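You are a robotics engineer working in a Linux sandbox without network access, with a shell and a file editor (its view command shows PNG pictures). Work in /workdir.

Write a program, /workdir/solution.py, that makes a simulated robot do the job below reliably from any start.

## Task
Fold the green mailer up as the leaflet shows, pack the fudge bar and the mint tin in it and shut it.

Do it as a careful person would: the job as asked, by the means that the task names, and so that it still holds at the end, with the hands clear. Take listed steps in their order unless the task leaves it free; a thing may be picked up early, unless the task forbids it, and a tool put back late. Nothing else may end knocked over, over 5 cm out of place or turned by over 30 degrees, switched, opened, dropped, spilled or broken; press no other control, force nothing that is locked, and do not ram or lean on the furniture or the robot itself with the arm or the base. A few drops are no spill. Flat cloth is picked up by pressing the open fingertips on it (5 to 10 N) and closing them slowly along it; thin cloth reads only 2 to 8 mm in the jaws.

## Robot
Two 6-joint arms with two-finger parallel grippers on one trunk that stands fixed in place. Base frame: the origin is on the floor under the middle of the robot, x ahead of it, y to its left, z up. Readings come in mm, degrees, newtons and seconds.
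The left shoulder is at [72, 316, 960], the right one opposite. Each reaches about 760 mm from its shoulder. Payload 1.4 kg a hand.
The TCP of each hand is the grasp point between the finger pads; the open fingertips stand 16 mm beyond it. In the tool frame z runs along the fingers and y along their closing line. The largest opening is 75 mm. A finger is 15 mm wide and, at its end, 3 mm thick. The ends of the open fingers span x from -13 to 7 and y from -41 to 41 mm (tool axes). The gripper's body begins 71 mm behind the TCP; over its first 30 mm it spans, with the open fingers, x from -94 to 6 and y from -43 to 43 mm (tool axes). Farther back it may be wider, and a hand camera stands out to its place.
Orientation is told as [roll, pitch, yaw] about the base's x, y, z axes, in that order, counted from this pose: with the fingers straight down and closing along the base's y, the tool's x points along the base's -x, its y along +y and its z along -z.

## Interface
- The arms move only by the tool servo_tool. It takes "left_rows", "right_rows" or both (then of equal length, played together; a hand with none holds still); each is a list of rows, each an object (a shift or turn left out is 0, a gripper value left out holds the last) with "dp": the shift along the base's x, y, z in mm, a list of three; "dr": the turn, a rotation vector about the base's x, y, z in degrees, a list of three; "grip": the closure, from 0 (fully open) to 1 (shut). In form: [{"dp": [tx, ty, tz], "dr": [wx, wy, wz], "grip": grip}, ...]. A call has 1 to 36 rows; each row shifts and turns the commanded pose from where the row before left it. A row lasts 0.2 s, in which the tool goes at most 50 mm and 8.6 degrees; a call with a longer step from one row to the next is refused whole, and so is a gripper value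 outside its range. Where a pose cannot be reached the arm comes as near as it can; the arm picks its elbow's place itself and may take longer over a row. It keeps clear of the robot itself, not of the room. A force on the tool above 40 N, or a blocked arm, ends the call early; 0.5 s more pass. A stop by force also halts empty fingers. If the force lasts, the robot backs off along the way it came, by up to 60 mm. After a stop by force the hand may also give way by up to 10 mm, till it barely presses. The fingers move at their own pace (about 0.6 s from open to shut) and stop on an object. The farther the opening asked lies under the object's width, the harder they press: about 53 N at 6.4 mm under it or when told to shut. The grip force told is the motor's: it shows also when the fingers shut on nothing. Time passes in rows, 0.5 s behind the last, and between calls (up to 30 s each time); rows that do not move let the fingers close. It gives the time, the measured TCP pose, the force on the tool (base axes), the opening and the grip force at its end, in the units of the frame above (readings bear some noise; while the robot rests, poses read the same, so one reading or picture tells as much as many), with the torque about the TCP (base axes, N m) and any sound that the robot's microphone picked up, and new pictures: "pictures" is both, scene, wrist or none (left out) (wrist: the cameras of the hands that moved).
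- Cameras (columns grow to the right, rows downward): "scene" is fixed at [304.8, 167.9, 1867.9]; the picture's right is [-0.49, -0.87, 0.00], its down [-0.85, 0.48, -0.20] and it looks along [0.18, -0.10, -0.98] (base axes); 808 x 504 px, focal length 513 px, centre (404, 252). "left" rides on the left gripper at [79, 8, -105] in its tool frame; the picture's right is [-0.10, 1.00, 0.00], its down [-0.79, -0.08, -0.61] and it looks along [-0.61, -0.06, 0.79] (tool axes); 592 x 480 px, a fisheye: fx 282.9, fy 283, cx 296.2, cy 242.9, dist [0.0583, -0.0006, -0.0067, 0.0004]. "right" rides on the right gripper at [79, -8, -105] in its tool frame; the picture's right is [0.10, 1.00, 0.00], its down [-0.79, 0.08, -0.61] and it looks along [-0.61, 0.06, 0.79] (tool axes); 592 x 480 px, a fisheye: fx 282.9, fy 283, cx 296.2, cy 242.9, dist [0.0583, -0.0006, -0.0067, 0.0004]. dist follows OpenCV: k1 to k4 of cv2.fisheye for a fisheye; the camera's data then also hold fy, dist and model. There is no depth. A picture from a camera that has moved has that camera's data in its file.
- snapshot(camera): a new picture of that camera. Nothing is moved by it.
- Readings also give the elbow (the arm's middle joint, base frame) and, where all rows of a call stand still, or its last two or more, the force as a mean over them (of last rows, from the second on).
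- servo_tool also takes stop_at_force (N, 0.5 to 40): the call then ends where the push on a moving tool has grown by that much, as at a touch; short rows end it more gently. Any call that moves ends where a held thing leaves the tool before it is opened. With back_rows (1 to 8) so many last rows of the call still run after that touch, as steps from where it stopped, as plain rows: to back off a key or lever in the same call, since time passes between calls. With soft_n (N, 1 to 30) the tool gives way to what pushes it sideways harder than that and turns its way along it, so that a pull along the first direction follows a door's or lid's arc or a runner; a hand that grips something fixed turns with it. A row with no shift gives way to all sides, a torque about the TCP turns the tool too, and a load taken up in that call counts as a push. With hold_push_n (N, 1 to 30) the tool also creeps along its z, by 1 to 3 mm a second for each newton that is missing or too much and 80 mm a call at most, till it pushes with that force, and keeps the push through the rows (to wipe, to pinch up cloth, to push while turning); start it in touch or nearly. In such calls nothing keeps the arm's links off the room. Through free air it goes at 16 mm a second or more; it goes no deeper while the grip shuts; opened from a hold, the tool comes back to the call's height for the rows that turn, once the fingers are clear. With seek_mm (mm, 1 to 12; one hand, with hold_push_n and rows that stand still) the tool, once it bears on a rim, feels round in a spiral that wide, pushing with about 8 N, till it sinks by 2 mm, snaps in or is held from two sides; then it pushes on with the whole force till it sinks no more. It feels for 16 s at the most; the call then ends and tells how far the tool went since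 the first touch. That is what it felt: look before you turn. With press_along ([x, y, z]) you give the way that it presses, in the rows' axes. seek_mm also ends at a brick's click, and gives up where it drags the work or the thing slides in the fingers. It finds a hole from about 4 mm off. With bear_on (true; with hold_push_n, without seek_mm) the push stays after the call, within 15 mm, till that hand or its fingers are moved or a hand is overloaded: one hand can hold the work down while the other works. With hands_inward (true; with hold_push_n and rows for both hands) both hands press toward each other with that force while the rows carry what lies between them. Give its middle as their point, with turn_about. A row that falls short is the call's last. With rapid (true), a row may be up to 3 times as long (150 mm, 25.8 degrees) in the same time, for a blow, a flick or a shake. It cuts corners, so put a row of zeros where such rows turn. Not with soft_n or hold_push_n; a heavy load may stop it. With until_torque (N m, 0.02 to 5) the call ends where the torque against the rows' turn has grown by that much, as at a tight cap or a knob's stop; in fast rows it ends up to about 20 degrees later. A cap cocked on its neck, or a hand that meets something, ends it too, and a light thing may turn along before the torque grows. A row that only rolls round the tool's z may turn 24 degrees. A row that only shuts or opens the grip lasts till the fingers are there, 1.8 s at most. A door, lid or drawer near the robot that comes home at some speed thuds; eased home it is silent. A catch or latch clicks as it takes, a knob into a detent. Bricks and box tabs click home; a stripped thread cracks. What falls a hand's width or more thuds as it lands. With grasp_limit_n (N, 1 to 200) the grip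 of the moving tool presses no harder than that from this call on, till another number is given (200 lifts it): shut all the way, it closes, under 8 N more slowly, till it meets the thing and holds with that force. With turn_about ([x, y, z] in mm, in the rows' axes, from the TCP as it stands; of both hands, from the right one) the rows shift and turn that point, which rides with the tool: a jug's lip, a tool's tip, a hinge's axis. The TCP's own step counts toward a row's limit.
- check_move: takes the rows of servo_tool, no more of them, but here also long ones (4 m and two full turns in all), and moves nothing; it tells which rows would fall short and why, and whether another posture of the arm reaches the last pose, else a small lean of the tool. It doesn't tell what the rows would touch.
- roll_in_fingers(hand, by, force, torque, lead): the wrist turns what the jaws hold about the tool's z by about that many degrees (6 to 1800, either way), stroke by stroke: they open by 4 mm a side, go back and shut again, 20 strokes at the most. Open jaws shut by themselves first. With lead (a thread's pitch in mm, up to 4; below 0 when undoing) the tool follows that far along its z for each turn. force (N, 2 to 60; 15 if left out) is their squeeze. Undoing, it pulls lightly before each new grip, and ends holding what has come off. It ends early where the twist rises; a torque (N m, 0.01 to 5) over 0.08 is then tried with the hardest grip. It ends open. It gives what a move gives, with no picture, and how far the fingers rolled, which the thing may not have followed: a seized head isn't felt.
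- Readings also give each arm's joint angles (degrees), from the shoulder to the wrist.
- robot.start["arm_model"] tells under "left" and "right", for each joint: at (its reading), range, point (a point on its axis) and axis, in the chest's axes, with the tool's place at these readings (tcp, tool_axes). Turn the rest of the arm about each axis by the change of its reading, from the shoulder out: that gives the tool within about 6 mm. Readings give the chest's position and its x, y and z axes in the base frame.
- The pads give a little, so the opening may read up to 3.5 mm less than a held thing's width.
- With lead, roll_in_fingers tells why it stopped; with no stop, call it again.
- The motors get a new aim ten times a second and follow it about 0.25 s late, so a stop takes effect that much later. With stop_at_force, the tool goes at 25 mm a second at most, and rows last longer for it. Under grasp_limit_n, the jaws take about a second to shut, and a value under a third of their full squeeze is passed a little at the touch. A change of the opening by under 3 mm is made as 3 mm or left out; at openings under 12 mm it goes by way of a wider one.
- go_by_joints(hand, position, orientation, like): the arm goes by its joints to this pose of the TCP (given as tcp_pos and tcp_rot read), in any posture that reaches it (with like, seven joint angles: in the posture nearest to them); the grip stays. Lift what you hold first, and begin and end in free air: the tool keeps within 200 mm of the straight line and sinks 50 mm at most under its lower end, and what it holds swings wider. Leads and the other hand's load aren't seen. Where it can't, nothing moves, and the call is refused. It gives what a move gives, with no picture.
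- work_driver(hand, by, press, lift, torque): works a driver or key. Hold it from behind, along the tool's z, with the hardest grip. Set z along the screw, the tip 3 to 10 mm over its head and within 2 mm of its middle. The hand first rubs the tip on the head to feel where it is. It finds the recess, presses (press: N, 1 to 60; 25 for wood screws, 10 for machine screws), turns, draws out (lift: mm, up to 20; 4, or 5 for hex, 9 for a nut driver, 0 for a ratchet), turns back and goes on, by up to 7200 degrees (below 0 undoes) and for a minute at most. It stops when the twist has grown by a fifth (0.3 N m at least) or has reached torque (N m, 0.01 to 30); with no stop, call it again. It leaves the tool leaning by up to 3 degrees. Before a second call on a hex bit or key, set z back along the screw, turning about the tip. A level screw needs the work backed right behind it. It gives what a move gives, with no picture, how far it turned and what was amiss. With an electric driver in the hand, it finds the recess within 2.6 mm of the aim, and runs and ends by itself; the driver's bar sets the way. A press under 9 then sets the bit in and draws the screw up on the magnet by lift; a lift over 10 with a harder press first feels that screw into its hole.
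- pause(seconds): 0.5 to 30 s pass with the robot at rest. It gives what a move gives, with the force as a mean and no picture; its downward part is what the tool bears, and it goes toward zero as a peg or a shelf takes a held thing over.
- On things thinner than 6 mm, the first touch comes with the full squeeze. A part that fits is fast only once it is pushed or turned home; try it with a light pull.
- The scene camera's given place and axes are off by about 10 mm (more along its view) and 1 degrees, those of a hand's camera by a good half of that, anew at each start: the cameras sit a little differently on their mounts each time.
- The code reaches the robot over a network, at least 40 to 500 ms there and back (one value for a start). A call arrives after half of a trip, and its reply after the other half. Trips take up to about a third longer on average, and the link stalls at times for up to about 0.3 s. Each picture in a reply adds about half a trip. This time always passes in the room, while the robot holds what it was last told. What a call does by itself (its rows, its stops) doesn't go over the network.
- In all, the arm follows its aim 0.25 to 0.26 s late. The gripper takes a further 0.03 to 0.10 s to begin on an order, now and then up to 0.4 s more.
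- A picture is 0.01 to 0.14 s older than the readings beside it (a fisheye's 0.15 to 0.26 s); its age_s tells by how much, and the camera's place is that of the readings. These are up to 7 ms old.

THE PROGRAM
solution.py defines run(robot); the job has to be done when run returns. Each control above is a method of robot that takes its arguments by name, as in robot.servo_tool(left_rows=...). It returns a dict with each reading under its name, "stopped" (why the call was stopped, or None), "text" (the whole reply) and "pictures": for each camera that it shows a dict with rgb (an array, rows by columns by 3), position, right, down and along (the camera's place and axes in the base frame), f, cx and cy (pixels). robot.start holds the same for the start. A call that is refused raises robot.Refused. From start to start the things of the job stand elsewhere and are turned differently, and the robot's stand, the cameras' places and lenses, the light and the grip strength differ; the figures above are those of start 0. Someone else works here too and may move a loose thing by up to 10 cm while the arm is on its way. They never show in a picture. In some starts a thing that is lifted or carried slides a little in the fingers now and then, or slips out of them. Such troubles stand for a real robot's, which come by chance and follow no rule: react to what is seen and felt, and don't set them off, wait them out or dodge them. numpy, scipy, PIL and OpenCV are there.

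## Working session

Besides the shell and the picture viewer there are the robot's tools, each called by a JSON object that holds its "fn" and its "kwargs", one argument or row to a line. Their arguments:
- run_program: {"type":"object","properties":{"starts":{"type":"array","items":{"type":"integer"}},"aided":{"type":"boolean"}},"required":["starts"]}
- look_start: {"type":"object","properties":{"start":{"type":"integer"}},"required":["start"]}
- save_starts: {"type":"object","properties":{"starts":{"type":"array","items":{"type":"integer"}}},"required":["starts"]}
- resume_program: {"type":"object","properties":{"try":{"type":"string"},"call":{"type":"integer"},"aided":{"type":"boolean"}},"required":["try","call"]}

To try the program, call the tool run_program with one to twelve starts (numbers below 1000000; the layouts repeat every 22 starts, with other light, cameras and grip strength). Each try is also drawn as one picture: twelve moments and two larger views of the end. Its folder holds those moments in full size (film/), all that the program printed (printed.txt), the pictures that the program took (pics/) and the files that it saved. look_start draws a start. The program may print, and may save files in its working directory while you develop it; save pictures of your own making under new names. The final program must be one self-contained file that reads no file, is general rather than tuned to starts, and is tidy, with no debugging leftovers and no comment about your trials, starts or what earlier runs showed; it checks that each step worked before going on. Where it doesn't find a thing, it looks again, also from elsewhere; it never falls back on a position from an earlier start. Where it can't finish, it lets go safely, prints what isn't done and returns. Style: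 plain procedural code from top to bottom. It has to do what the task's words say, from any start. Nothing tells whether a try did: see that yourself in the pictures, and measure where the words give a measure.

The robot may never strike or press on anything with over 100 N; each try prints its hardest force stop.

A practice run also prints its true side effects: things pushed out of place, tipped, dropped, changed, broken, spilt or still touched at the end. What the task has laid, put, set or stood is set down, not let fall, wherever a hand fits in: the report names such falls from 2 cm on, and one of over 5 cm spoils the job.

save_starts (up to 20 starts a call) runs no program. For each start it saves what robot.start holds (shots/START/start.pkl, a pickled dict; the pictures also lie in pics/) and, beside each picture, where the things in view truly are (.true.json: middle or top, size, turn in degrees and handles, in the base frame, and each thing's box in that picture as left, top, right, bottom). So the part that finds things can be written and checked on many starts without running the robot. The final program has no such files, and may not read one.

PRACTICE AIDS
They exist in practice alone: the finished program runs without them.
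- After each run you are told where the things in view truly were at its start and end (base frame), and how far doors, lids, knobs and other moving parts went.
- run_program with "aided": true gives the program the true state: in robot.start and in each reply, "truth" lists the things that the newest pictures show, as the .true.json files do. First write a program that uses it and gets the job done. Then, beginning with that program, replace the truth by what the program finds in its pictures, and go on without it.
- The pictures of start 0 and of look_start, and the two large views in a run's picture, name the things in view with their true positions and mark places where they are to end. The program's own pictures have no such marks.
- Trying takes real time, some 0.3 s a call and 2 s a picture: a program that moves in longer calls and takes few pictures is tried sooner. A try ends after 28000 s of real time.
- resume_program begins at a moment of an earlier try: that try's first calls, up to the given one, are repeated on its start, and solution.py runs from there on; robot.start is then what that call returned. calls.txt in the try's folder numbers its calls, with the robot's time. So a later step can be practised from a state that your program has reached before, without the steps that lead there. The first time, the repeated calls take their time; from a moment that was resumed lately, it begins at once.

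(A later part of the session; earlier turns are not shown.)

```bash
cd /workdir && cat dev/parts/10_head.py dev/parts/20_mailer.py dev/parts/30_arms.py dev/parts/40_motion.py
```

```text
"""Fold the green mailer, pack the fudge bar and the mint tin in it, and shut it.

Lengths are in mm, angles in degrees.  The work frame is the robot's base frame with z = 0 on the table.
The mailer's frame lies in the middle of its floor: u to the right, v toward the lid, z up.
A hand's pose is (position of the point between its fingertips, tool axes).
"""
from types import SimpleNamespace

import cv2
import numpy as np
from scipy.ndimage import map_coordinates
from scipy.optimize import least_squares
from scipy.sparse.csgraph import dijkstra

TABLE_HEIGHT = 740.0
HANDS = ("left", "right")
SIDE = {"left": -1, "right": 1}
OTHER = {"left": "right", "right": "left"}
JOINTS = [0, 1, 3, 4, 5, 6]
TIP = 16.0
OPEN = 75.0
STIFFNESS = np.array([80.0, 80.0, 80.0, 40.0, 15.0, 15.0])

rig = SimpleNamespace()
box = SimpleNamespace()


class Failed(Exception):
    """A step did not work."""


# ---------------------------------------------------------------- geometry

def vec(*values):
    return np.array(values, float)


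def sin(angle):
    return np.sin(np.radians(angle))


def cos(angle):
    return np.cos(np.radians(angle))


def unit(v):
    return np.asarray(v, float) / np.linalg.norm(v)


def wrap(angle):
    return (angle + 180) % 360 - 180


def rotation(rotvec):
    return cv2.Rodrigues(np.radians(np.asarray(rotvec, float)))[0]


def rotvec(matrix):
    return np.degrees(cv2.Rodrigues(matrix)[0].ravel())


def yawed(angle):
    return rotation([0, 0, angle])


def squared_up(matrix):
    u, _, v = np.linalg.svd(matrix)
    return u @ v


def tool_axes(heading, lean=0.0, back=0.0):
    """Fingers down, with the hand's bulge toward `heading`.  The wrist then leans away from the bulge by `back`,
    and to the right of it by `lean`."""
    return yawed(heading) @ rotation([lean, 0, 0]) @ rotation([0, -back, 0]) @ np.diag([-1.0, 1.0, -1.0])


def along_outline(corners, step):
    """Points along a closed polygon, and the direction of its edge at each."""
    points, directions = [], []
    for a, b in zip(corners, np.roll(corners, -1, axis=0)):
        count = int(np.ceil(np.linalg.norm(b - a) / step))
        points += [a + (b - a) * (i + 0.5) / count for i in range(count)]
        directions += [unit(b - a)] * count
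    return np.array(points), np.array(directions)


# ---------------------------------------------------------------- the mailer's pattern

CARD = 3.0
FLOOR_U, FLOOR_V = 93.2, 56.5
EAR_U, WING_U = 90.0, 81.5
LID_V, TUCK_V = 119.5, 229.4
FRONT_EDGE, TUCK_EDGE, SIDE_EDGE = 119.7, 287.3, 225.0
WALL = 63.0


def make_panels():
    """name: parent, a point of its crease, the crease's axis, and its outline in the flat blank."""
    def panel(parent, pivot, axis, outline):
        outline = np.c_[np.array(outline, float), np.full(len(outline), CARD / 2)]
        rim, direction = along_outline(outline, 7.0)
        grid = np.mgrid[-228:229:12, -114:290:12].reshape(2, -1).T.astype(float)
        flat = outline[:, :2].astype(np.float32)
        face = [(*p, CARD / 2) for p in grid if cv2.pointPolygonTest(flat, tuple(p), True) > 2]
        return SimpleNamespace(parent=parent, pivot=vec(*pivot, CARD / 2), axis=vec(*axis, 0), outline=outline,
                               rim=rim, direction=direction, face=np.array(face).reshape(-1, 3))

    def both_halves(half):
        return half + [(-u, v) for u, v in reversed(half)]

    panels = {
        "floor": panel(None, (0, 0), (1, 0), both_halves([(94.5, -57.8), (94.5, 57.8)])),
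        "front": panel("floor", (0, -FLOOR_V), (-1, 0), both_halves([(91.3, -FRONT_EDGE), (91.3, -FLOOR_V)])),
        "back": panel("floor", (0, FLOOR_V), (1, 0), both_halves([(91.3, FLOOR_V), (91.3, 120.7)])),
        "lid": panel("back", (0, LID_V), (1, 0), both_halves([(83.5, LID_V), (83.5, 230.8)])),
        "tuck": panel("lid", (0, TUCK_V), (1, 0), both_halves(
            [(78.5, TUCK_V), (78.5, 266), (76.9, 274), (72.3, 281), (65.5, 285.6), (57.5, TUCK_EDGE)])),
    }
    ear = [(EAR_U, 60.5), (139, 60.5), (143.6, 65), (143.6, 103.5), (120, 116.4), (EAR_U, 116.4)]
    wing = [(WING_U, 123), (93, 125), (100, 128.5), (108, 134.5), (117.5, 144.5), (137, 169.6), (137, 204.6),
            (WING_U, 222.4)]
    for side in HANDS:
        s = SIDE[side]
        for name, parent, crease, outline in (
                ("front ear", "front", EAR_U, [(u, -v) for u, v in ear]),
                ("back ear", "back", EAR_U, ear),
                ("wing", "lid", WING_U, wing),
                ("outer", "floor", FLOOR_U, [(FLOOR_U, -57.8), (157.8, -57.8), (157.8, 57.8), (FLOOR_U, 57.8)]),
                ("top", side + " outer", 156.3, [(156.3, -55), (164.5, -55), (164.5, 55), (156.3, 55)]),
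                ("inner", side + " top", 163.2, [(163.2, -52.6), (SIDE_EDGE, -52.6), (SIDE_EDGE, 52.6), (163.2, 52.6)])):
            panels[f"{side} {name}"] = panel(parent, (s * crease, 0), (0, -s), [(s * u, v) for u, v in outline])
    return panels


PANELS = make_panels()


def panel_frames(place, folds):
    """For each panel, the (R, t) that takes its points in the flat blank to the work frame."""
    frames = {}
    for name, panel in PANELS.items():
        if panel.parent is None:
            frames[name] = yawed(place[2]), vec(place[0], place[1], 0)
        else:
            axes, origin = frames[panel.parent]
            turn = rotation(panel.axis * folds[name])
            frames[name] = axes @ turn, origin + axes @ (panel.pivot - turn @ panel.pivot)
    return frames


def mailer_points(place, folds, part="face"):
    frames = panel_frames(place, folds)
    return np.vstack([getattr(PANELS[name], part) @ axes.T + origin for name, (axes, origin) in frames.items()])


def on_box(u, v, z):
    return vec(box.place[0], box.place[1], 0) + yawed(box.place[2]) @ vec(u, v, z)


# ---------------------------------------------------------------- the arms

def load_arm(hand):
    """The arm's model, with balls round its links (centre, link, radius, radius against the trunk, finger side)."""
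    start = rig.robot.start
    model = start["arm_model"][hand]
    chest = vec(*start["chest position"]) - vec(0, 0, TABLE_HEIGHT)
    arm = SimpleNamespace(zero=np.array(model["at"])[JOINTS], limits=np.array(model["range"])[JOINTS],
                          points=np.array(model["point"])[JOINTS] + chest,
                          axes=np.array([unit(model["axis"][j]) for j in JOINTS]),
                          tool=squared_up(np.array(model["tool_axes"]).T),
                          offsets=np.zeros(6), shift=np.zeros(3), tip_shift=np.zeros(3))
    tcp = chest + model["tcp"]
    arm.tip = tcp + TIP * arm.tool[:, 2]
    arm.aim = arm.zero.copy()
    arm.opening = start[hand + "_width"]
    arm.force = np.zeros(3)
    arm.posture = arm.zero.copy()

    camera_y = -8 * SIDE[hand]
    in_tool = [((x, s * y, z), radius, radius + 6, s) for s in (-1, 1) for x, y, z, radius in (
        (0, 2, 8, 9), (-5, 3, -4, 11), (-3, 4, -16, 11), (-22, 4, -16, 11), (-2, 7, -32, 14), (-22, 7, -32, 14),
        (-42, 7, -32, 14), (-3, 10, -50, 16), (-25, 10, -50, 16), (-50, 10, -50, 16), (-85, 10, -50, 16))]
    in_tool += [((x, y, -75), 18, 30, 0) for x in (-85, -58, -30, -3) for y in (-35, 0, 35)]
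    in_tool += [((-44, 0, z), 32, 42, 0) for z in (-100, -120, -140)] + [((-44, 0, -167), 36, 45, 0)]
    in_tool += [((-88, y, -100), 16, 25, 0) for y in (-15, 15)] + [((87, camera_y, -116), 20, 28, 0)]
    in_tool += [((x, camera_y * (x + 10) / 80, -118), 13, 18, 0) for x in range(-10, 71, 16)]
    balls = [(tcp + arm.tool @ centre, 5, *rest) for centre, *rest in in_tool]
    wrist = tcp + arm.tool @ vec(-44, 0, -167)
    _, shoulder, elbow, joint4, joint5, _ = arm.points
    forearm = unit(joint4 - elbow)
    above = np.cross(arm.axes[3], forearm)
    balls += [(wrist + (joint5 - wrist) * s, 3, 42, 48, 0) for s in (0.9, 1.6)]
    balls += [(joint4 + arm.axes[3] * s, 2, 48, 56, 0) for s in (-10, 10)]
    balls += [(p, 2, 42, 45, 0) for p in np.linspace(elbow + 58 * above * np.sign(above[2]) + 45 * forearm, joint4, 8)]
    balls += [(p, 1, 42, 0, 0) for p in np.linspace(shoulder, elbow, 8)]
    arm.centres, arm.links, arm.radii, arm.trunk_radii, arm.fingers = (np.array(column) for column in zip(*balls))
    return arm


def link_frames(arm, joints):
    axes, origin, frames = np.eye(3), np.zeros(3), []
    for axis, point, angle in zip(arm.axes, arm.points, joints - arm.zero):
        turn = rotation(axis * angle)
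        axes, origin = axes @ turn, origin + axes @ (point - turn @ point)
        frames.append((axes, origin))
    return frames


def model_pose(arm, joints):
    """Where the robot believes its hand to be at these joint readings."""
    axes, origin = link_frames(arm, joints)[-1]
    return axes @ arm.tip + origin, axes @ arm.tool


def true_pose(arm, joints):
    position, axes = model_pose(arm, joints + arm.offsets)
    return position + arm.shift + axes @ arm.tip_shift, axes


def tip_jacobian(arm, joints):
    frames = link_frames(arm, joints)
    tip = frames[-1][0] @ arm.tip + frames[-1][1]
    axes = np.array([f[0] @ axis for f, axis in zip(frames, arm.axes)])
    points = np.array([f[0] @ point + f[1] for f, point in zip(frames, arm.points)])
    return tip, frames[-1][0] @ arm.tool, np.r_[np.cross(axes, tip - points).T, 150 * axes.T]


def solve_joints(arm, pose, seed):
    """The joint readings near `seed` at which the hand truly stands at `pose`, or None."""
    joints, target = seed + arm.offsets, pose[0] - arm.shift - pose[1] @ arm.tip_shift
    for _ in range(25):
        tip, axes, jacobian = tip_jacobian(arm, joints)
        error = np.r_[target - tip, 150 * np.radians(rotvec(pose[1] @ axes.T))]
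        if np.abs(error).max() < 0.05:
            joints = joints - arm.offsets
            return joints if joint_margin(arm, joints) > 1 else None
        step = np.degrees(np.linalg.solve(jacobian.T @ jacobian + 20 * np.eye(6), jacobian.T @ error))
        joints = joints + step * min(1, 20 / np.abs(step).max())
    return None


def leaning_in(arm, joints, force):
    """The command at which the soft joints push with `force` on something that stops them at `joints`."""
    return joints + np.degrees(tip_jacobian(arm, joints)[2][:3].T @ force / 1000 / STIFFNESS)


def joint_margin(arm, joints):
    return np.minimum(joints - arm.limits[:, 0], arm.limits[:, 1] - joints).min()


def posture(hand, pose):
    """The elbow-up joint readings for a pose, or None."""
    arm = rig.arms[hand]
    reach = pose[0] - arm.points[0]
    azimuth = np.degrees(np.arctan2(reach[1], reach[0]))
    roll = wrap(azimuth - np.degrees(np.arctan2(-pose[1][1, 0], -pose[1][0, 0])))
    return solve_joints(arm, pose, vec(SIDE[hand] * azimuth, 35, 90, 40, 80, SIDE[hand] * np.clip(roll, -100, 100)))


def arm_balls(hand, joints, opening):
    arm = rig.arms[hand]
    frames = link_frames(arm, joints)
    centres = arm.centres + np.outer(arm.fingers * opening / 2, arm.tool[:, 1])
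    axes, origins = np.array([f[0] for f in frames]), np.array([f[1] for f in frames])
    return np.einsum("nij,nj->ni", axes[arm.links], centres) + origins[arm.links]


def least_distance(a, radii_a, b, radii_b):
    squares = (a * a).sum(1)[:, None] + (b * b).sum(1) - 2 * a @ b.T
    return (np.sqrt(np.maximum(squares, 0)) - radii_a[:, None] - radii_b).min(initial=1000)


def self_clearance(hand, joints, opening, other_joints=None):
    """How far the arm keeps from the trunk's plate and from the other arm."""
    arm, other = rig.arms[hand], rig.arms[OTHER[hand]]
    balls = arm_balls(hand, joints, opening)
    outside = np.maximum(0, np.maximum(vec(-200, -500, 65) - balls, balls - vec(152, 500, 108)))
    others = arm_balls(OTHER[hand], other.aim if other_joints is None else other_joints, other.opening)
    return min((np.linalg.norm(outside, axis=1) - arm.trunk_radii).min(),
               least_distance(balls, arm.radii, others, other.radii))


def room_clearance(hand, joints, opening, obstacles):
    """How far the arm keeps from the table and from the given points."""
    arm = rig.arms[hand]
    balls = arm_balls(hand, joints + arm.offsets, opening) + arm.shift
    return min((balls[:, 2] - arm.radii).min(), least_distance(balls, arm.radii, obstacles, 0))


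# ---------------------------------------------------------------- moving

def joints_now(hand):
    return np.array(rig.reply[hand + "_joint angles"])[JOINTS]


def pose_now(hand):
    return true_pose(rig.arms[hand], joints_now(hand))


def aimed_pose(hand):
    return true_pose(rig.arms[hand], rig.arms[hand].posture)


def width_now(hand):
    return rig.reply[hand + "_width"]


def stop(position, axes, opening=None, force=(0, 0, 0)):
    """A waypoint: the hand's pose, its opening, and the force that it puts on what it touches there."""
    return position, axes, opening, np.array(force, float)


def play(tracks, **options):
    """Send each hand's track, a list of (posture, opening, force), one row for each entry."""
    count = max(len(track) for track in tracks.values())
    heard = ""
    for first in range(0, count, 36):
        rows = {}
        for hand, track in tracks.items():
            arm = rig.arms[hand]
            rows[hand + "_rows"] = []
            for i in range(first, min(count, first + 36)):
                arm.posture, opening, arm.force = track[min(i, len(track) - 1)]
                aim = leaning_in(arm, arm.posture, arm.force)
                (p0, r0), (p1, r1) = model_pose(arm, arm.aim), model_pose(arm, aim)
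                row = {"dp": (p1 - p0 - TIP * (r1[:, 2] - r0[:, 2])).tolist(), "dr": rotvec(r1 @ r0.T).tolist()}
                if opening != arm.opening:
                    row["grip"] = float(1 - opening / OPEN)
                rows[hand + "_rows"].append(row)
                arm.aim, arm.opening = aim, opening
        rig.reply = rig.robot.servo_tool(**rows, **options)
        heard += rig.reply["text"]
        if rig.reply["stopped"] or "out of reach" in rig.reply["text"]:
            for hand in tracks:
                arm = rig.arms[hand]
                arm.aim = arm.posture = joints_now(hand)
                arm.force = np.zeros(3)
            raise Failed("a move was cut short: %s" % (rig.reply["stopped"] or "out of reach"))
    return heard


def straight_track(hand, stops, speed=80, turn=32, start=None):
    """The track through the stops in straight lines; None if it is out of reach."""
    arm = rig.arms[hand]
    joints, opening, force = start or (arm.posture, arm.opening, arm.force)
    (position, axes), track = true_pose(arm, joints), []
    for target, target_axes, target_opening, target_force in stops:
        target_opening = opening if target_opening is None else target_opening
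        shift, swing = target - position, rotvec(target_axes @ axes.T)
        steps = int(np.ceil(max(np.linalg.norm(shift) / (0.2 * speed), np.linalg.norm(swing) / (0.2 * turn),
                                np.linalg.norm(target_force - force) / (0.05 * speed), 0.5)))
        for share in np.arange(1, steps + 1) / steps:
            joints = solve_joints(arm, (position + share * shift, rotation(share * swing) @ axes), joints)
            if joints is None:
                return None
            track.append((joints, round(opening + share * (target_opening - opening), 1),
                          force + share * (target_force - force)))
        position, axes, opening, force = target, target_axes, target_opening, target_force
    return track


def move(hand, stops, speed=80, turn=32, hold=0.0, **options):
    """Take one hand through the stops, and let it stay at the last for `hold` seconds."""
    track = straight_track(hand, stops, speed, turn)
    if track is None:
        raise Failed(f"the {hand} hand can't reach its path")
    return play({hand: track + track[-1:] * round(hold / 0.2)}, **options)


def set_opening(hand, opening, hold=0.6, **options):
    arm = rig.arms[hand]
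    return play({hand: [(arm.posture, opening, arm.force)] * max(1, round(hold / 0.2))}, **options)


def joint_track(hand, postures, opening):
    """The track that goes by the joints from each of the postures to the next."""
    arm, track = rig.arms[hand], []
    for a, b in zip(postures, postures[1:]):
        poses = [model_pose(arm, joints) for joints in np.linspace(a, b, 9)]
        rows = max(max(np.linalg.norm(p1 - p0) / 42, np.linalg.norm(rotvec(r1 @ r0.T)) / 8)
                   for (p0, r0), (p1, r1) in zip(poses, poses[1:]))
        track += [(joints, opening, np.zeros(3)) for joints in np.linspace(a, b, int(8 * rows) + 2)[1:]]
    return track


def obstacle_points():
    points = [mailer_points(box.place, box.folds), mailer_points(box.place, box.folds, "rim"), rig.fixtures]
    points += [item_points(name, place) for name, place in rig.items.items()]
    points = np.vstack(points)
    return points[points[:, 2] > 5]


def route(hand, goal, opening):
    """A track to the posture `goal` that keeps clear of everything, or None."""
    arm, obstacles = rig.arms[hand], obstacle_points()
    widths = {opening, arm.opening}

    def clearance(joints):
        return min(min(room_clearance(hand, joints, w, obstacles), self_clearance(hand, joints, w) + 8) for w in widths)

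    def is_clear(a, b):
        ends = [(nodes[i], room) for i, room in enumerate(room_at_ends) if i in (a, b)]
        return all(clearance(joints) >= min([14] + [room - 1 + 0.3 * np.abs(joints - end).max() for end, room in ends])
                   for joints in np.linspace(nodes[a], nodes[b], int(np.abs(nodes[a] - nodes[b]).max() / 2.5) + 4)[1:-1])

    nodes, aside = [arm.posture, goal], vec(0, -SIDE[hand], 0)
    room_at_ends = [clearance(joints) for joints in nodes]
    for end in nodes[:2]:
        position, axes = true_pose(arm, end)
        places = [position - d * axes[:, 2] for d in (40, 100)] + [position + vec(0, 0, d) for d in (50, 120)]
        places += [vec(*position[:2], z) + d * aside + vec(x, 0, 0)
                   for z in (position[2] + 40, 200, 275) for d in (0, 110, 220) for x in (0, -80)]
        nodes += [solve_joints(arm, (place, axes), end) for place in places]
        nodes += [posture(hand, (place, tool_axes(0, 0, back))) for place in places[4:] for back in (0, 30) if place[2] > 190]
    nodes = np.array(nodes[:2] + [joints for joints in nodes[2:] if joints is not None and clearance(joints) > 14])
    costs, checked = np.linalg.norm((nodes[:, None] - nodes) * vec(1, 1, 1, 0.7, 0.7, 0.4), axis=2) + 4, set()
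    for _ in range(400):
        before = dijkstra(costs, indices=0, return_predecessors=True)[1]
        if before[1] < 0:
            break
        way = [1]
        while way[0] != 0:
            way.insert(0, before[way[0]])
        for a, b in zip(way, way[1:]):
            if (a, b) not in checked and not is_clear(a, b):
                costs[a, b] = costs[b, a] = 0
                break
            checked.add((a, b))
        else:
            return joint_track(hand, list(nodes[way]), opening)
    return None


def travel(hand, place, hold=0.2, **options):
    """Go through free air to a stop."""
    goal = posture(hand, place)
    track = None if goal is None else route(hand, goal, rig.arms[hand].opening if place[2] is None else place[2])
    if track is None:
        raise Failed(f"the {hand} hand finds no way to its place")
    play({hand: track + track[-1:] * round(hold / 0.2)}, **options)


def rest_pose(hand):
    return stop(vec(290, -330 * SIDE[hand], 190), tool_axes(0))


def rest(hand):
    if np.linalg.norm(aimed_pose(hand)[0] - rest_pose(hand)[0]) > 1:
        travel(hand, rest_pose(hand), hold=0)
```

```bash
cd /workdir && cat dev/parts/60_tools.py dev/parts/70_walls.py dev/parts/72_ears.py
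```

```text
# ---------------------------------------------------------------- holding the mailer down, and lifting a flap

def planned(hand, stops):
    """A few postures along the stops, and how much room they leave to the joints' limits and the robot itself."""
    first = posture(hand, stops[0])
    track = None if first is None else straight_track(hand, stops, 250, 100, (first, stops[0][2], stops[0][3]))
    if track is None:
        return None, -np.inf
    away = posture(OTHER[hand], rest_pose(OTHER[hand]))
    return track, min(min(2 * joint_margin(rig.arms[hand], joints), self_clearance(hand, joints, opening, away))
                      for joints, opening, _ in track)


def hold_stops(point, axes, force):
    point = point - vec(0, 0, min(axes[2] @ (x, y, 0) for x in (-5, 6) for y in (-3, 3)))
    return [stop(point + vec(0, 0, 25), axes, 0), stop(point, axes, 0), stop(point, axes, 0, (0, 0, -force))]


def hold_down(hand, stops):
    travel(hand, stops[0])
    move(hand, stops[1:], 50)


def let_up(hand, height=30):
    position, axes = aimed_pose(hand)
    move(hand, [stop(position, axes), stop(position + vec(0, 0, height), axes)], 100)


def flap_frame(crease, outward, flip, back=0.0):
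    """Gives stops for the outer fingertip in the upright plane that runs from a point of a crease toward `outward`."""
    out = yawed(outward)[:, 0]

    def at(distance, height, tilt, opening, push=0.0, lift=0.0):
        axes = tool_axes(outward + 90 * flip, flip * tilt, back)
        point = vec(*crease[:2], height) + distance * out
        return stop(point + axes[:, 1] * flip * opening / 2, axes, opening, vec(0, 0, lift) - push * out)

    return at


def work(hand, stops, speed=80, turn=32, hold=0.0):
    """Take a hand through the stops; the other one, if it holds the mailer down, leans against its push."""
    track, other = straight_track(hand, stops, speed, turn), rig.arms[OTHER[hand]]
    if track is None:
        raise Failed(f"the {hand} hand can't reach its path")
    track += track[-1:] * round(hold / 0.2)
    bracing = [(other.posture, other.opening, vec(*-0.5 * force[:2], other.force[2])) for _, _, force in track]
    return play({hand: track, OTHER[hand]: bracing} if other.force[2] < 0 else {hand: track})


def swing(hand, stops, speed=80):
    """Push a flap round through the stops, each aimed farther by what the soft arm fell short at those before."""
    extra = np.zeros(3)
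    for position, axes, opening, force in stops:
        work(hand, [stop(position + extra, axes, opening, force)], speed)
        extra = np.clip(extra + 0.6 * (position - pose_now(hand)[0]), -14, 14)


def bear_down(hand, force, hold=0.0):
    """Press with this force where the fingertips now stand."""
    return move(hand, [stop(pose_now(hand)[0], aimed_pose(hand)[1], None, force)], 100, hold=hold)


def lift_stops(at, length, angle, push=10):
    """Set a fingertip against a flat flap's edge, carry the edge up by friction, and let it go."""
    stops = [at(length + 12, 25, 6, 40), at(length + 12, 0, 6, 40, 0, -3), at(length, 0, 6, 40, 4, -4),
             at(length, 0, 6, 40, push, -4)]
    for a in np.linspace(0, angle, 7)[1:]:
        stops.append(at(length * cos(a), length * sin(a) + 0.5, 6 - 0.85 * a, 40, push * cos(a) + 2 * sin(a), 2 * cos(a) - push * sin(a)))
    return stops + [stop(*stops[-1][:3]), at(length + 15, length * sin(angle), 10, 40)]


def lift_edge(hand, stops):
    travel(hand, stops[0])
    move(hand, stops[1:2], 60, hold=0.2)
    work(hand, stops[2:4], 40, hold=0.2)
    work(hand, stops[4:-2], 90, hold=1)
    work(hand, stops[-2:], 120)


def pushing(at, angle, radius, force=0.0, tilt=50, down=0.0):
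    """The stop at which shut fingers bear on the back of a flap that stands at `angle`."""
    return at(radius * cos(angle) + 4 * sin(angle), radius * sin(angle) - 3 * cos(angle) + 1.5, tilt, 0,
              force * sin(angle), force * cos(angle) - down)


# ---------------------------------------------------------------- the front and back walls

def hands_by_side():
    """The hands on the front's side and on the lid's side, and the u of the line along which both work."""
    lid_left = cos(box.place[2]) > 0
    return ("right", "left", -25) if lid_left else ("left", "right", 25)


def across(hand, u, v, toward, back=0.0):
    """Stops in the plane across the crease at v; `toward` is 1 for the lid's side and -1 for the front's."""
    return flap_frame(on_box(u, v, 0), box.place[2] + 90 * toward, SIDE[hand], back)


def holding(hand, u, v, lean, back=0.0, force=18):
    """Stops that press on the flat card with the wrist leaning to the hand's own side."""
    return hold_stops(on_box(u, v, CARD), tool_axes(wrap(4 * box.place[2]) / 4, SIDE[hand] * lean, back), force)


def rock_floor_up():
    """Hold the back wall down and lift the front edge, so that the back crease keeps the blank off the table."""
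    front, back, u = hands_by_side()
    hold_down(back, holding(back, u, 105, 25, force=20))
    lift_edge(front, lift_stops(across(front, u, FLOOR_V, -1), FRONT_EDGE + FLOOR_V, 30))


def start_front_wall():
    front, back, u = hands_by_side()
    at = across(front, u, -FLOOR_V, -1)
    move(front, [at(WALL + 20, 30, 50, 0), at(WALL + 14, 5, 50, 0), at(WALL - 15, 4, 50, 0)], 100)
    let_up(back)
    stops = holding(back, u, 12, 20)
    move(back, stops[:1])
    move(back, stops[1:], 50)
    work(front, [pushing(at, a, 47, 6) for a in (25, 50)], 100, hold=0.6)
    work(front, [at(80, 25, 50, 0), at(80, 70, 50, 0)], 100)
    let_up(back, 50)


def fold_back_wall():
    front, back, u = hands_by_side()
    at, length = across(back, u, FLOOR_V, 1), TUCK_EDGE - FLOOR_V
    travel(back, at(length + 20, 40, 50, 0))
    hold = holding(front, u, -35, 51, force=22)
    hold_down(front, hold)
    move(back, [at(length + 14, 5, 50, 0), at(length - 16, 5, 50, 0)])
    work(back, [pushing(at, a, 212, 1.5) for a in (15, 30, 45, 60, 75, 90)], 180, hold=1.2)
    work(back, [pushing(at, a, 212, 0, tilt) for a, tilt in ((70, 50), (50, 52), (32, 60))] + [at(150, 45, 68, 0)], 200)
    work(back, [pushing(at, 45, 52, 0, 68)], 120)
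    swing(back, [pushing(at, a, 53, 7, 78 - a / 5) for a in (60, 78, 96, 112, 126, 139)])
    forward = on_box(0, -1, 0) - on_box(0, 0, 0)
    bear_down(back, 4 * forward - vec(0, 0, 13))
    aside = stop(hold[1][0] + vec(0, 0, 8) - 175 * hold[1][1][:, 2], hold[1][1])
    move(front, [hold[1], aside], 150)
    for wait in (0.4, 0.4, 7):
        bear_down(back, 5 * forward - vec(0, 0, 21), wait)
    move(back, [pushing(at, 140, 48, 0, 48, 6), pushing(at, 130, 48, 0, 50, 2)], 60)
    move(front, [stop(hold[1][0] + vec(0, 0, 10), hold[1][1]), hold[2]], 120)
    work(back, [pushing(at, a, 48, 0, 60) for a in (115, 98, 80)] + [at(70, 60, 50, 0)], 100)
    at = across(back, u, FLOOR_V, 1, 45)
    work(back, [at(70, 255, 10, 0), at(-65, 255, 5, 0), at(-65, 208, 5, 0)], 200, 40)
    work(back, [at(30, 208, 5, 0)], 100, hold=0.4)
    work(back, [at(-55, 190, 5, 0)], 100)
    let_up(front, 50)


def fold_front_wall():
    front, back, u = hands_by_side()
    at = across(front, -0.7 * u, -FLOOR_V, -1)
    move(front, [at(WALL + 25, 55, 58, 0)], 100)
    hold = holding(back, 1.1 * u, 12, 3, 17)
    move(back, hold[:1], 120)
    move(back, hold[1:], 50)
    move(front, [at(WALL + 14, 4, 58, 0), at(WALL - 15, 4, 58, 0)], 100)
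    swing(front, [pushing(at, a, 49, 7, 56 + a / 16) for a in (25, 45, 63, 81, 98, 113, 127)])
    work(front, [pushing(at, 141, 49, 10, 64, 2)], 60, hold=5)
    work(front, [pushing(at, a, 47, 0, 58) for a in (120, 95, 70)] + [at(75, 60, 50, 0)], 100)
    let_up(back, 80)
    rest(front)


def turn_box(goal):
    """Take the mailer by its front wall and set it at the goal."""
    _, hand, u = hands_by_side()
    angle = box.folds["front"] + 6

    def grasp(place, height, above=0.0):
        axes = tool_axes(place[2] + 90 + 90 * SIDE[hand], SIDE[hand] * (angle - 90), 24)
        return stop(placed(place, vec(1.6 * u, -FLOOR_V - 38 * cos(angle), 38 * sin(angle) + height)) - above * axes[:, 2], axes)

    move(hand, [stop(*grasp(box.place, 0, 42)[:2], 50), grasp(box.place, 0)], 100)
    set_opening(hand, 0, 1.2, grasp_limit_n=15)
    way = [box.place + share * vec(*(goal - box.place)[:2], wrap(goal[2] - box.place[2])) for share in np.linspace(0, 1, 9)]
    move(hand, [grasp(place, 3) for place in way] + [grasp(goal, 0)], 100, 40)
    set_opening(hand, 50)
    move(hand, [grasp(goal, 0, 45)], 100)
    rest(hand)


# ---------------------------------------------------------------- the ears and the side walls

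def bearing(name, point, folds, axes, force=0.0, gap=4.0):
    """The stop at which shut fingers bear on the outside of a panel, at a point of the flat blank, with these folds."""
    turn, origin = panel_frames(box.place, {**box.folds, **folds})[name]
    return stop(turn @ vec(*point, -gap) + origin, axes, 0, force * turn[:, 2])


def box_axes(hand, lean, back, heading=0.0):
    """Tool axes for the mailer with its lid away from the robot; lean and heading count toward the hand's own side."""
    return tool_axes(box.place[2] + 90 - SIDE[hand] * heading, SIDE[hand] * lean, back)


def on_front_wall(hand, angle=90.0, height=0.0, down=0.0, above=0.0):
    """The stop at which a hand, leaning to its own side, has the middle of the front wall between its fingers."""
    axes = box_axes(hand, angle - 90, 48, -90)
    along = yawed(box.place[2]) @ vec(0, -cos(angle), sin(angle))
    return stop(on_box(SIDE[hand] * 5, -FLOOR_V, 1.5 + height) + (28 + above) * along, axes, None, (0, 0, -down))


def grip_front_wall(hand):
    """Take the front wall, stand it upright, and hold the mailer down by it."""
    angle = box.folds["front"]
    travel(hand, stop(*on_front_wall(hand, angle, above=60)[:2], 40))
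    move(hand, [on_front_wall(hand, angle)], hold=0.2)
    set_opening(hand, 0, 1.2, grasp_limit_n=25)
    move(hand, [on_front_wall(hand, angle, down=6), on_front_wall(hand, down=12)], 60)
    box.folds["front"] = 90


def release_front_wall(hand):
    move(hand, [on_front_wall(hand)])
    set_opening(hand, 36)
    move(hand, [on_front_wall(hand, above=65)], 120)


def fold_ear(hand, end):
    """Sweep an ear round as far as it goes and hold it there, so that it stays at about a right angle."""
    name, s = f"{hand} {end} ear", SIDE[hand]
    if end == "back":
        point, approach = (s * (EAR_U + 38), FLOOR_V + 18), [on_box(s * 168, 98, 45), on_box(s * 122, 96, 20)]
        tools = (45, 4, 0), (48, -8, 16), (53, -10, 26), (55, -9, 28), (57, -6, 28), (58, -3, 29), (58, 0, 32)
    else:
        point, approach = (s * (EAR_U + 38), -FLOOR_V - 26), [on_box(s * 165, -100, 70), on_box(s * 128, -92, 26)]
        tools = (35, 5), (35, 5), (35, 10), (35, 15), (30, 20), (25, 22), (22, 22)
    axes = [box_axes(hand, *tool) for tool in tools]
    travel(hand, stop(approach[0], axes[0], 0))
    move(hand, [stop(approach[1], axes[0])], 100)
    work(hand, [bearing(name, point, {name: a}, tool, 2.5) for a, tool in zip((0, 25, 50, 75, 100, 120), axes)], 100)
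    work(hand, [bearing(name, point, {name: 153 if end == "back" else 135}, axes[-1], 3)], 60, hold=4)
    work(hand, [bearing(name, point, {name: a}, axes[4]) for a in (110, 80, 55)], 100)
    box.folds[name] = 92


def stand_back_wall(hand):
    """Push the lid from behind, by its wing, till the back wall's ears stand on the floor."""
    s, axes = SIDE[hand], box_axes(hand, 58, 8)

    def behind(u, angle):
        return bearing(hand + " wing", (s * u, 185), {"back": angle, "lid": 0, hand + " wing": 0}, axes, gap=7)

    travel(hand, stop(*behind(172, 60)[:2], 0))
    move(hand, [behind(110, 60), behind(110, 80)], 100)
    move(hand, [behind(110, 100)], 50, hold=0.6)
    move(hand, [behind(110, 86), behind(172, 86)], 100)
    box.folds["back"] = 91


def astride(hand, u, height, opening=None, down=0.0, v=12):
    """The stop at which a hand has its side's doubled wall between the fingers."""
    return stop(on_box(SIDE[hand] * u, v, height), box_axes(hand, 0, 42), opening, (0, 0, -down))


def roll_side_wall(hand):
    """Raise the outer wall, and roll the inner wall over the ears and down into the mailer."""
    s, holder = SIDE[hand], OTHER[hand]

    def crank(outer, roll, radius, v, lean, back, force, opening=0):
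        folds = {hand + " outer": outer, hand + " top": roll / 2, hand + " inner": roll / 2}
        position, axes, _, push = bearing(hand + " inner", (s * (163 + radius), v), folds, box_axes(hand, lean, back), force, 3)
        return stop(position - s * axes[:, 1] * opening / 2, axes, opening, push)

    low = box_axes(hand, 50, 0)
    travel(hand, stop(on_box(s * (SIDE_EDGE + 20), -25, 35), low, 0))
    move(holder, [on_front_wall(holder, 90), on_front_wall(holder, 90, 20)], 60)
    move(hand, [stop(on_box(s * (SIDE_EDGE + 14), -25, 5), low), stop(on_box(s * (SIDE_EDGE - 9), -25, 5), low)])
    move(holder, [on_front_wall(holder), on_front_wall(holder, down=12)], 60)
    work(hand, [crank(a, 0, 44, v, 50, back, 2) for a, v, back in ((15, -15, 0), (35, -8, 8), (55, 0, 18), (75, 6, 28), (92, 10, 36))], 130)
    work(hand, [crank(92, roll, 40, 12, lean, 42, 5, opening) for roll, lean, opening in ((25, 35, 0), (45, 18, 0), (65, 5, 30), (80, 0, 66))], 80)
    work(hand, [astride(hand, 85, 62, 66, 6), astride(hand, 85, 42, 58, 8), astride(hand, 85, 24, 46, 4)], 60, hold=0.4)
    work(hand, [astride(hand, 87, 20, 32, 2), astride(hand, 90, 20, 16)], 20)


def seat_tabs(hand):
    """Pinch the doubled wall, rising so that its tabs ride over the floor; then press it home with the palm."""
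    heard = set_opening(hand, 0, 0.4, grasp_limit_n=20)
    heard += move(hand, [astride(hand, 90, 32)], 20, hold=0.4)
    set_opening(hand, 20, 0.4)
    move(hand, [astride(hand, 90, 28)])
    heard += set_opening(hand, 0, 1.6, grasp_limit_n=6)
    heard += move(hand, [astride(hand, 90, 7, down=7, v=24)], 30)
    heard += move(hand, [astride(hand, 90, 8, down=22, v=24)], 40, hold=0.8)
    move(hand, [astride(hand, 90, 12, v=20)], 60)
    set_opening(hand, 36)
    move(hand, [astride(hand, 90, 30), astride(hand, 90, 95, v=-15)], 120)
    return "click" in heard
```

```bash
cd /workdir && cat dev/parts/75_items.py dev/parts/78_lid.py; cat /tmp/s.py; cat dev/driver.py dev/kin.py
```

```text
# ---------------------------------------------------------------- the fudge bar and the mint tin

SQUEEZE = {"fudge bar": 4.5, "mint tin": 8}


def on_item(place, back, height=0.0, opening=None):
    """The stop at which a hand has an item between its fingers, with the hand's bulge along the item."""
    return stop(placed(place, vec(back / 12, 0, 4 + back / 12 + height)), tool_axes(place[2], 0, back), opening)


def carry_stops(start, goal, back, over_wall):
    """Low over the table from start to goal; over the side wall and down if the goal is in the mailer."""
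    floor = CARD if over_wall else 0
    way = [(start, 16)]
    if over_wall:
        beside = vec(*on_box(np.sign((start[:2] - goal[:2]) @ yawed(box.place[2])[:2, 0]) * 165, 0, 0)[:2], goal[2])
        way += [(beside, 16), (beside, 82), (goal, 82)]
    return [on_item(place, back, height) for place, height in way + [(goal, 16 + floor), (goal, floor)]]


def plan_carry(name, goal, backs, over_wall):
    """The hand, the item's place as that hand takes it, and the tilt with which it can be carried to the goal."""
    place, options = rig.items[name], []
    for hand in HANDS:
        for back in backs:
            for turn in (0, 180):
                start = vec(*place[:2], wrap(place[2] + turn))
                stops = [on_item(start, back, 50, 70), on_item(start, back)] + carry_stops(start, goal, back, over_wall)
                options.append((planned(hand, stops)[1], hand, turn, back))
    room, *choice = max(options)
    return choice if room > 10 else None


def carry(name, goal, choice, over_wall):
    hand, turn, back = choice
    start = rig.items[name] + vec(0, 0, turn)
    travel(hand, on_item(start, back, 50, 70))
    move(hand, [on_item(start, back)], 60, hold=0.2)
    set_opening(hand, 0, 2, grasp_limit_n=SQUEEZE[name])
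    stops = carry_stops(start, goal, back, over_wall)
    move(hand, stops[:-2], 130, 40)
    move(hand, stops[-2:-1], 70, hold=0.2)
    move(hand, [stop(*stops[-1][:3], (0, 0, -2))], 30, hold=0.2)
    set_opening(hand, 55)
    move(hand, [on_item(goal, back, 95 if over_wall else 50)], 80)
    rig.items[name] = goal
    rest(hand)


def pack(name):
    goal = vec(*on_box(-32 if name == "fudge bar" else 32, 6, 0)[:2], box.place[2] + 90)
    carry(name, goal, plan_carry(name, goal, [35], True), True)


# ---------------------------------------------------------------- the wings, the tuck and the lid

CREASE_MOMENT = 290.0


def from_side(hand, tilt, turn=0.0):
    """Tool axes with the jaws closing along v, the wrist tilted to the hand's own side and turned toward the front."""
    return rotation(yawed(box.place[2])[:, 0] * turn) @ box_axes(hand, 0, tilt, -90)


def front_finger(hand, point, axes, opening, force=(0, 0, 0)):
    """The stop at which the fingertip on the front's side is at the point."""
    return stop(point - SIDE[hand] * axes[:, 1] * opening / 2, axes, opening, force)


def on_panel(name, point, folds):
    """Where a point of the flat blank is with these folds, and the way that its panel's inside faces."""
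    turn, origin = panel_frames(box.place, {**box.folds, **folds})[name]
    return turn @ vec(*point) + origin, turn[:, 2]


def lid_lean():
    return box.folds["back"] + box.folds["lid"] - 90


def on_tuck(hand, angle, opening=None, down=0.0, away=0.0):
    """The stop at which a hand has the tuck, bent by `angle`, between its fingers."""
    axes = from_side(hand, 52, lid_lean() + angle)
    point, _ = on_panel("tuck", (SIDE[hand] * 25, TUCK_V + 20, 1.5), {"tuck": angle})
    return stop(point - away * axes[:, 2], axes, opening, (0, 0, -down))


def grip_tuck(hand):
    """Take the tuck, and hold the lid and the mailer under it down by it."""
    travel(hand, on_tuck(hand, box.folds["tuck"], 50, away=80))
    move(hand, [on_tuck(hand, box.folds["tuck"])], hold=0.2)
    set_opening(hand, 0, 1.2, grasp_limit_n=25)
    move(hand, [on_tuck(hand, box.folds["tuck"], down=7)], 60)


def release_tuck(hand):
    move(hand, [on_tuck(hand, box.folds["tuck"])])
    set_opening(hand, 40)
    move(hand, [on_tuck(hand, box.folds["tuck"], away=80)], 100)


def fold_wing(hand):
    """Sweep a wing round with one finger and pinch it flat to the lid, so that it stays at over a right angle."""
    name, s, axes = hand + " wing", SIDE[hand], from_side(hand, 62, lid_lean())

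    def sweeping(angle, force, radius=44, gap=3):
        point, inward = on_panel(name, (s * (WING_U + radius), LID_V + 60, -gap), {name: angle})
        return front_finger(hand, point, axes, 62, force * inward)

    def astride_lid(u, opening):
        return stop(on_panel("lid", (s * u, LID_V + 60, 3), {})[0], axes, opening)

    travel(hand, sweeping(0, 0, 85, 25))
    move(hand, [sweeping(0, 0, 44, 22)], 100)
    swing(hand, [sweeping(a, 4, gap=6 - a / 30) for a in (15, 38, 60, 82, 104, 124, 142)])
    work(hand, [astride_lid(44, 30)], 50)
    set_opening(hand, 0, 4, grasp_limit_n=14)
    set_opening(hand, 72)
    move(hand, [astride_lid(150, 72)], 100)
    box.folds[name] = 100


def crease_tuck(hand):
    """Bend the held tuck forward as far as the wrist goes."""
    move(hand, [on_tuck(hand, a, down=7) for a in (25, 50, 72 - lid_lean())], 60, hold=3)
    box.folds["tuck"] = 42


def shut_lid(hand):
    """Bend the tuck down with one finger, take it and the lid between the jaws, lead it in, and press the lid home."""
    s, start, to_box = SIDE[hand], box.folds["lid"], yawed(box.place[2])

    def clawing(lid, tuck, opening, lid_moment=0.0, tuck_moment=0.0, gap=2):
        folds = {"lid": lid, "tuck": tuck}
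        point = on_panel("tuck", (s * 15, TUCK_V + 37, -gap), folds)[0]
        creases = [on_panel("lid", (0, v, 1.5), folds)[0] for v in (LID_V, TUCK_V)]
        levers = [np.cross(to_box[:, 0], point - crease) for crease in creases] + [to_box[:, 0]]
        force = np.linalg.solve(levers, vec(lid_moment, tuck_moment, 0))
        return front_finger(hand, point, from_side(hand, 60, max(-0.7 * lid, lid - 35)), opening, force)

    def leading(lid):
        position, axes, _, _ = clawing(lid, 110, 43)
        return stop(position, axes, None, (0, 0, -CREASE_MOMENT / (88 * sin(lid + 11))))

    def pressing(lid, turn, opening, down):
        point = on_panel("lid", (s * 15, TUCK_V - 34, -2), {"lid": lid})[0]
        return front_finger(hand, point, from_side(hand, 60, turn), -opening, (0, 0, -down))[:2] + (opening, vec(0, 0, -down))

    behind = hold_stops(on_box(0, FLOOR_V + 9, 0), box_axes(OTHER[hand], 48, -12), 16)
    behind[0] = stop(behind[1][0] + to_box @ vec(0, 25, 15), behind[1][1], 0)
    hold_down(OTHER[hand], behind)
    travel(hand, clawing(start, box.folds["tuck"], 62, gap=35))
    move(hand, [clawing(start, box.folds["tuck"], 62)], 50)
    swing(hand, [clawing(lid, tuck, 62, lid_moment, CREASE_MOMENT * min(1, (tuck - 41) / 28)) for lid, tuck, lid_moment in (
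        (start + 6, 47, 130), (11, 56, 230), (13, 68, 220), (14, 82, 180), (16, 96, 180), (20, 108, 220))], 60)
    move(hand, [stop(*leading(20)[:2], 46, leading(20)[3])], 50)
    set_opening(hand, 0, 1.2, grasp_limit_n=13)
    for lid in (34, 47, 58, 66, 73):
        move(hand, [leading(lid)], 50)
    move(hand, [pressing(75, 20, 62, 4)], 40)
    heard = move(hand, [pressing(80, 0, 62, 5), pressing(90, 0, 62, 12)], 30, hold=1)
    move(hand, [pressing(90, 0, 62, 0)])
    let_up(hand, 80)
    return heard


import sys; sys.path.insert(0,'/workdir/dev')
from sim import *
M=build()
F={'front':90,'back':90,'tuck':41,'left wing':103,'right wing':103,**{f'{h} {n}':90 for h in('left','right') for n in('front ear','back ear','outer','top','inner')}}
S=Sim(M,4,(420,0,-90),F,{'fudge bar':[426,32,0,3],'mint tin':[426,-32,0,3]},mu=float(sys.argv[1])); setup(M,S,shots=True); S.views=[(-35,20,600,0,0,90)]
for h in M.HANDS: M.rest(h)
S.frames=[]; M.locate(); S.inner=True
try: M.shut_lid('right')
finally: S.save('/tmp/s.png',5)
"""dev harness: builds the program from parts, logs every call with the truth, saves state for resume"""
import sys,os,glob,types,pickle,time,traceback; import numpy as np, cv2
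np.set_printoptions(precision=1,suppress=True,linewidth=200)
def source(): return ''.join(open(f).read() for f in sorted(glob.glob('/workdir/dev/parts/*.py')))
def build():
    M=types.ModuleType('main'); src=source(); exec(compile(src,'main','exec'),M.__dict__); M._src=src; return M
def short(n): return {'floor':'floor','front':'F','back':'B','lid':'L','tuck':'T'}.get(n) or ''.join(w[0] for w in n.split())
NAME={'front wall':'front','back wall':'back','lid':'lid','tuck':'tuck','tuck flap':'tuck','lid tuck':'tuck'}
for h in('left','right'): NAME.update({f'{h} front ear':f'{h} front ear',f'{h} back ear':f'{h} back ear',f'{h} lid wing':f'{h} wing',f'{h} outer wall':f'{h} outer',f'{h} wall top':f'{h} top',f'{h} inner wall':f'{h} inner'})
fm=lambda v,f='%.0f':','.join(f%x for x in v)
D=types.SimpleNamespace(n=0,folds={},place=None,gauge=None,items={},fresh=set(),tilt=0,z=0,shown={})
def P(*a): print(*a,file=open('log.txt','a'))
def note(r):
    D.fresh=set()
    for t in r.get('truth') or []:
        n=t['name']
        if n=='green mailer': D.place=np.array([*t['centre'][:2],t['yaw']],float); D.tilt=t['tilt']; D.z=t['centre'][2]-741; D.fresh.add('floor')
        elif 'now' in t and n.startswith('green mailer'):
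            k=NAME.get(n[13:],n[13:]); D.folds[k]=t['now']; D.fresh.add(k)
        elif n in('fudge bar','mint tin'): D.items[n]=np.array([*t['centre'][:2],t['yaw'],t['centre'][2]-749,t['tilt']],float)
class Wrap:
    def __init__(s,robot): s.r=robot; s.start=robot.start; s.Refused=robot.Refused
    def __getattr__(s,k):
        f=getattr(s.r,k)
        def call(**kw):
            r=f(**kw); D.n+=1; note(r); D.last=r; return r
        return call
def to_cal(p):
    a,b=D.gauge; d=b[2]-a[2]; c,s=np.cos(np.radians(d)),np.sin(np.radians(d)); return np.r_[b[:2]+np.array([[c,-s],[s,c]])@(p[:2]-a[:2]),p[2]+d]
def attach(M,robot,resume=None):
    note(robot.start); W=Wrap(robot); open('program.py','w').write(M._src)
    if resume:
        rig,box,d=pickle.load(open(resume,'rb')); M.rig.__dict__.update(rig); M.box.__dict__.update(box); D.__dict__.update(d); note(robot.start); M.rig.robot=W; M.rig.reply=robot.start
    play=M.play
    def logged(tracks,**k):
        fr=sys._getframe(1)
        while fr.f_code.co_name in('move','travel','set_opening','rest','work','hold_down','let_up','move_both','swing','bear_down'): fr=fr.f_back
        try: r=play(tracks,**k)
        finally:
            Y=M.yawed(M.box.place[2]); R=M.rig.reply
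            ch=[f'{short(n)}={a:.0f}' for n,a in D.folds.items() if abs(a-D.shown.get(n,0))>1.5]; D.shown.update({n:a for n,a in D.folds.items() if abs(a-D.shown.get(n,0))>1.5})
            pl=fm(D.place)+('/z%.0f,t%.0f'%(D.z,D.tilt) if D.tilt or D.z else '') if D.place is not None else ''
            if pl!=D.shown.get('pl'): ch.insert(0,'box'+pl); D.shown['pl']=pl
            for n,p in D.items.items():
                if fm(p)!=D.shown.get(n): ch.append(n[:4]+fm(p)); D.shown[n]=fm(p)
            P('%d %s:%d'%(D.n,fr.f_code.co_name,fr.f_lineno),*['%s @%s e%s F%s w%.0f'%(h[0],fm((M.pose_now(h)[0]-M.on_box(0,0,0))@Y),fm((M.pose_now(h)[0]-M.aimed_pose(h)[0])@Y),fm(np.array(R[h+'_wrist_force'])@Y),M.width_now(h)) for h in tracks],*ch,(R['stopped'] or '')[:80],*[l[:110] for l in R['text'].split('\n') if l.strip() and not l.startswith(('t:','left_','right_','chest','left joints','right joints','truth','stopped'))][:3])
        return r
    M.play=logged; return W
def save(M,tag):
    rig={k:v for k,v in M.rig.__dict__.items() if k not in('robot','reply')}; d={k:v for k,v in D.__dict__.items() if k!='last'}
    pickle.dump((rig,dict(M.box.__dict__),d),open(f'{tag}.pkl','wb')); P(f'== {tag} call {D.n} t={M.rig.reply["t"]:.0f}')
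def use_truth(M):
    def locate(*a,**k):
        M.box.place=to_cal(D.place); M.box.folds.update({n:a for n,a in D.folds.items() if n in M.PANELS})
        M.rig.items={n:to_cal(p) for n,p in D.items.items()}
    M.locate=locate; locate()
def snap(M,tag,*cams):
    for c in cams:
        r=M.rig.robot.snapshot(camera=c); cv2.imwrite(f'{tag}_{c}.png',r['pictures'][c]['rgb'][...,::-1])
def begin(robot,G,resume=None,truth=True):
    M=build(); W=attach(M,robot,resume and f'/workdir/runs/{resume}.pkl')
    if not resume:
        M.get_ready(W); views=M.calibrate(); M.map_table(views); pickle.dump(views,open('views.pkl','wb'))
        if D.place is not None: D.gauge=(D.place.copy(),M.box.place.copy())
        P('gauge',D.gauge,len(views),M.rig.table)
        for h,a in M.rig.arms.items(): P(h,a.offsets,a.shift,a.tip_shift,a.camera[0]-a.mount[0])
    if truth: use_truth(M)
    if not resume: save(M,'cal')
    G.update({k:v for k,v in M.__dict__.items() if k[0]!='_' and k!='run'}); return M
def offline(state,G):
    M=build(); rig,box,d=pickle.load(open(f'/workdir/runs/{state}.pkl','rb')); M.rig.__dict__.update(rig); M.box.__dict__.update(box); D.__dict__.update(d)
    G.update({k:v for k,v in M.__dict__.items() if k[0]!='_' and k!='run'}); return M
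"""kinematic dry run: reach, joint margin and guard clearance of stage functions"""
import sys; sys.path.insert(0,'/workdir/dev')
import pickle,types,numpy as np
from driver import build
def make(place,folds={},n=4):
    M=build(); st=pickle.load(open(f'/workdir/shots/{n}/start.pkl','rb')); M.get_ready(types.SimpleNamespace(start=st)); M.rig.fixtures=np.zeros((0,3))
    M.box.place=np.array(place,float); M.box.folds.update(folds); M.rig.reply=dict(st); M.worst={}
    def play(tracks,**k):
        fr=sys._getframe(1)
        while fr.f_code.co_name in('move','travel','set_opening','rest','work','hold_down','let_up','move_both','lift_edge','swing','bear_down'): fr=fr.f_back
        for i in range(max(map(len,tracks.values()))):
            for h,t in tracks.items():
                a=M.rig.arms[h]; a.posture,a.opening,a.force=t[min(i,len(t)-1)]; a.aim=M.leaning_in(a,a.posture,a.force)
                M.rig.reply[h+'_joint angles']=np.insert(a.posture,2,0); M.rig.reply[h+'_width']=a.opening
            for h in tracks:
                a=M.rig.arms[h]; w=M.worst.setdefault(fr.f_code.co_name,[99,0,99,0])
                jm,sc=M.joint_margin(a,a.aim),M.self_clearance(h,a.aim,a.opening)
                if jm<w[0]: w[:2]=jm,'%s%d'%(h[0],np.argmin(np.minimum(a.aim-a.limits[:,0],a.limits[:,1]-a.aim))+1)
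                if sc<w[2]: w[2:]=sc,fr.f_lineno
        return ''
    M.play=play; M.locate=lambda *a,**k:None
    for h in M.HANDS: a=M.rig.arms[h]; a.aim=a.posture=M.posture(h,M.rest_pose(h))
    return M
def attempt(M,f,*a):
    M.worst={}
    try: f(*a)
    except M.Failed as e:
        tb=e.__traceback__; L=[]
        while tb: L.append(tb.tb_lineno); tb=tb.tb_next
        return 'FAIL%s'%L[1:3]
    return ' '.join('j%.0f%s/g%.0f'%(w[0],w[1],w[2]) for w in M.worst.values())
```

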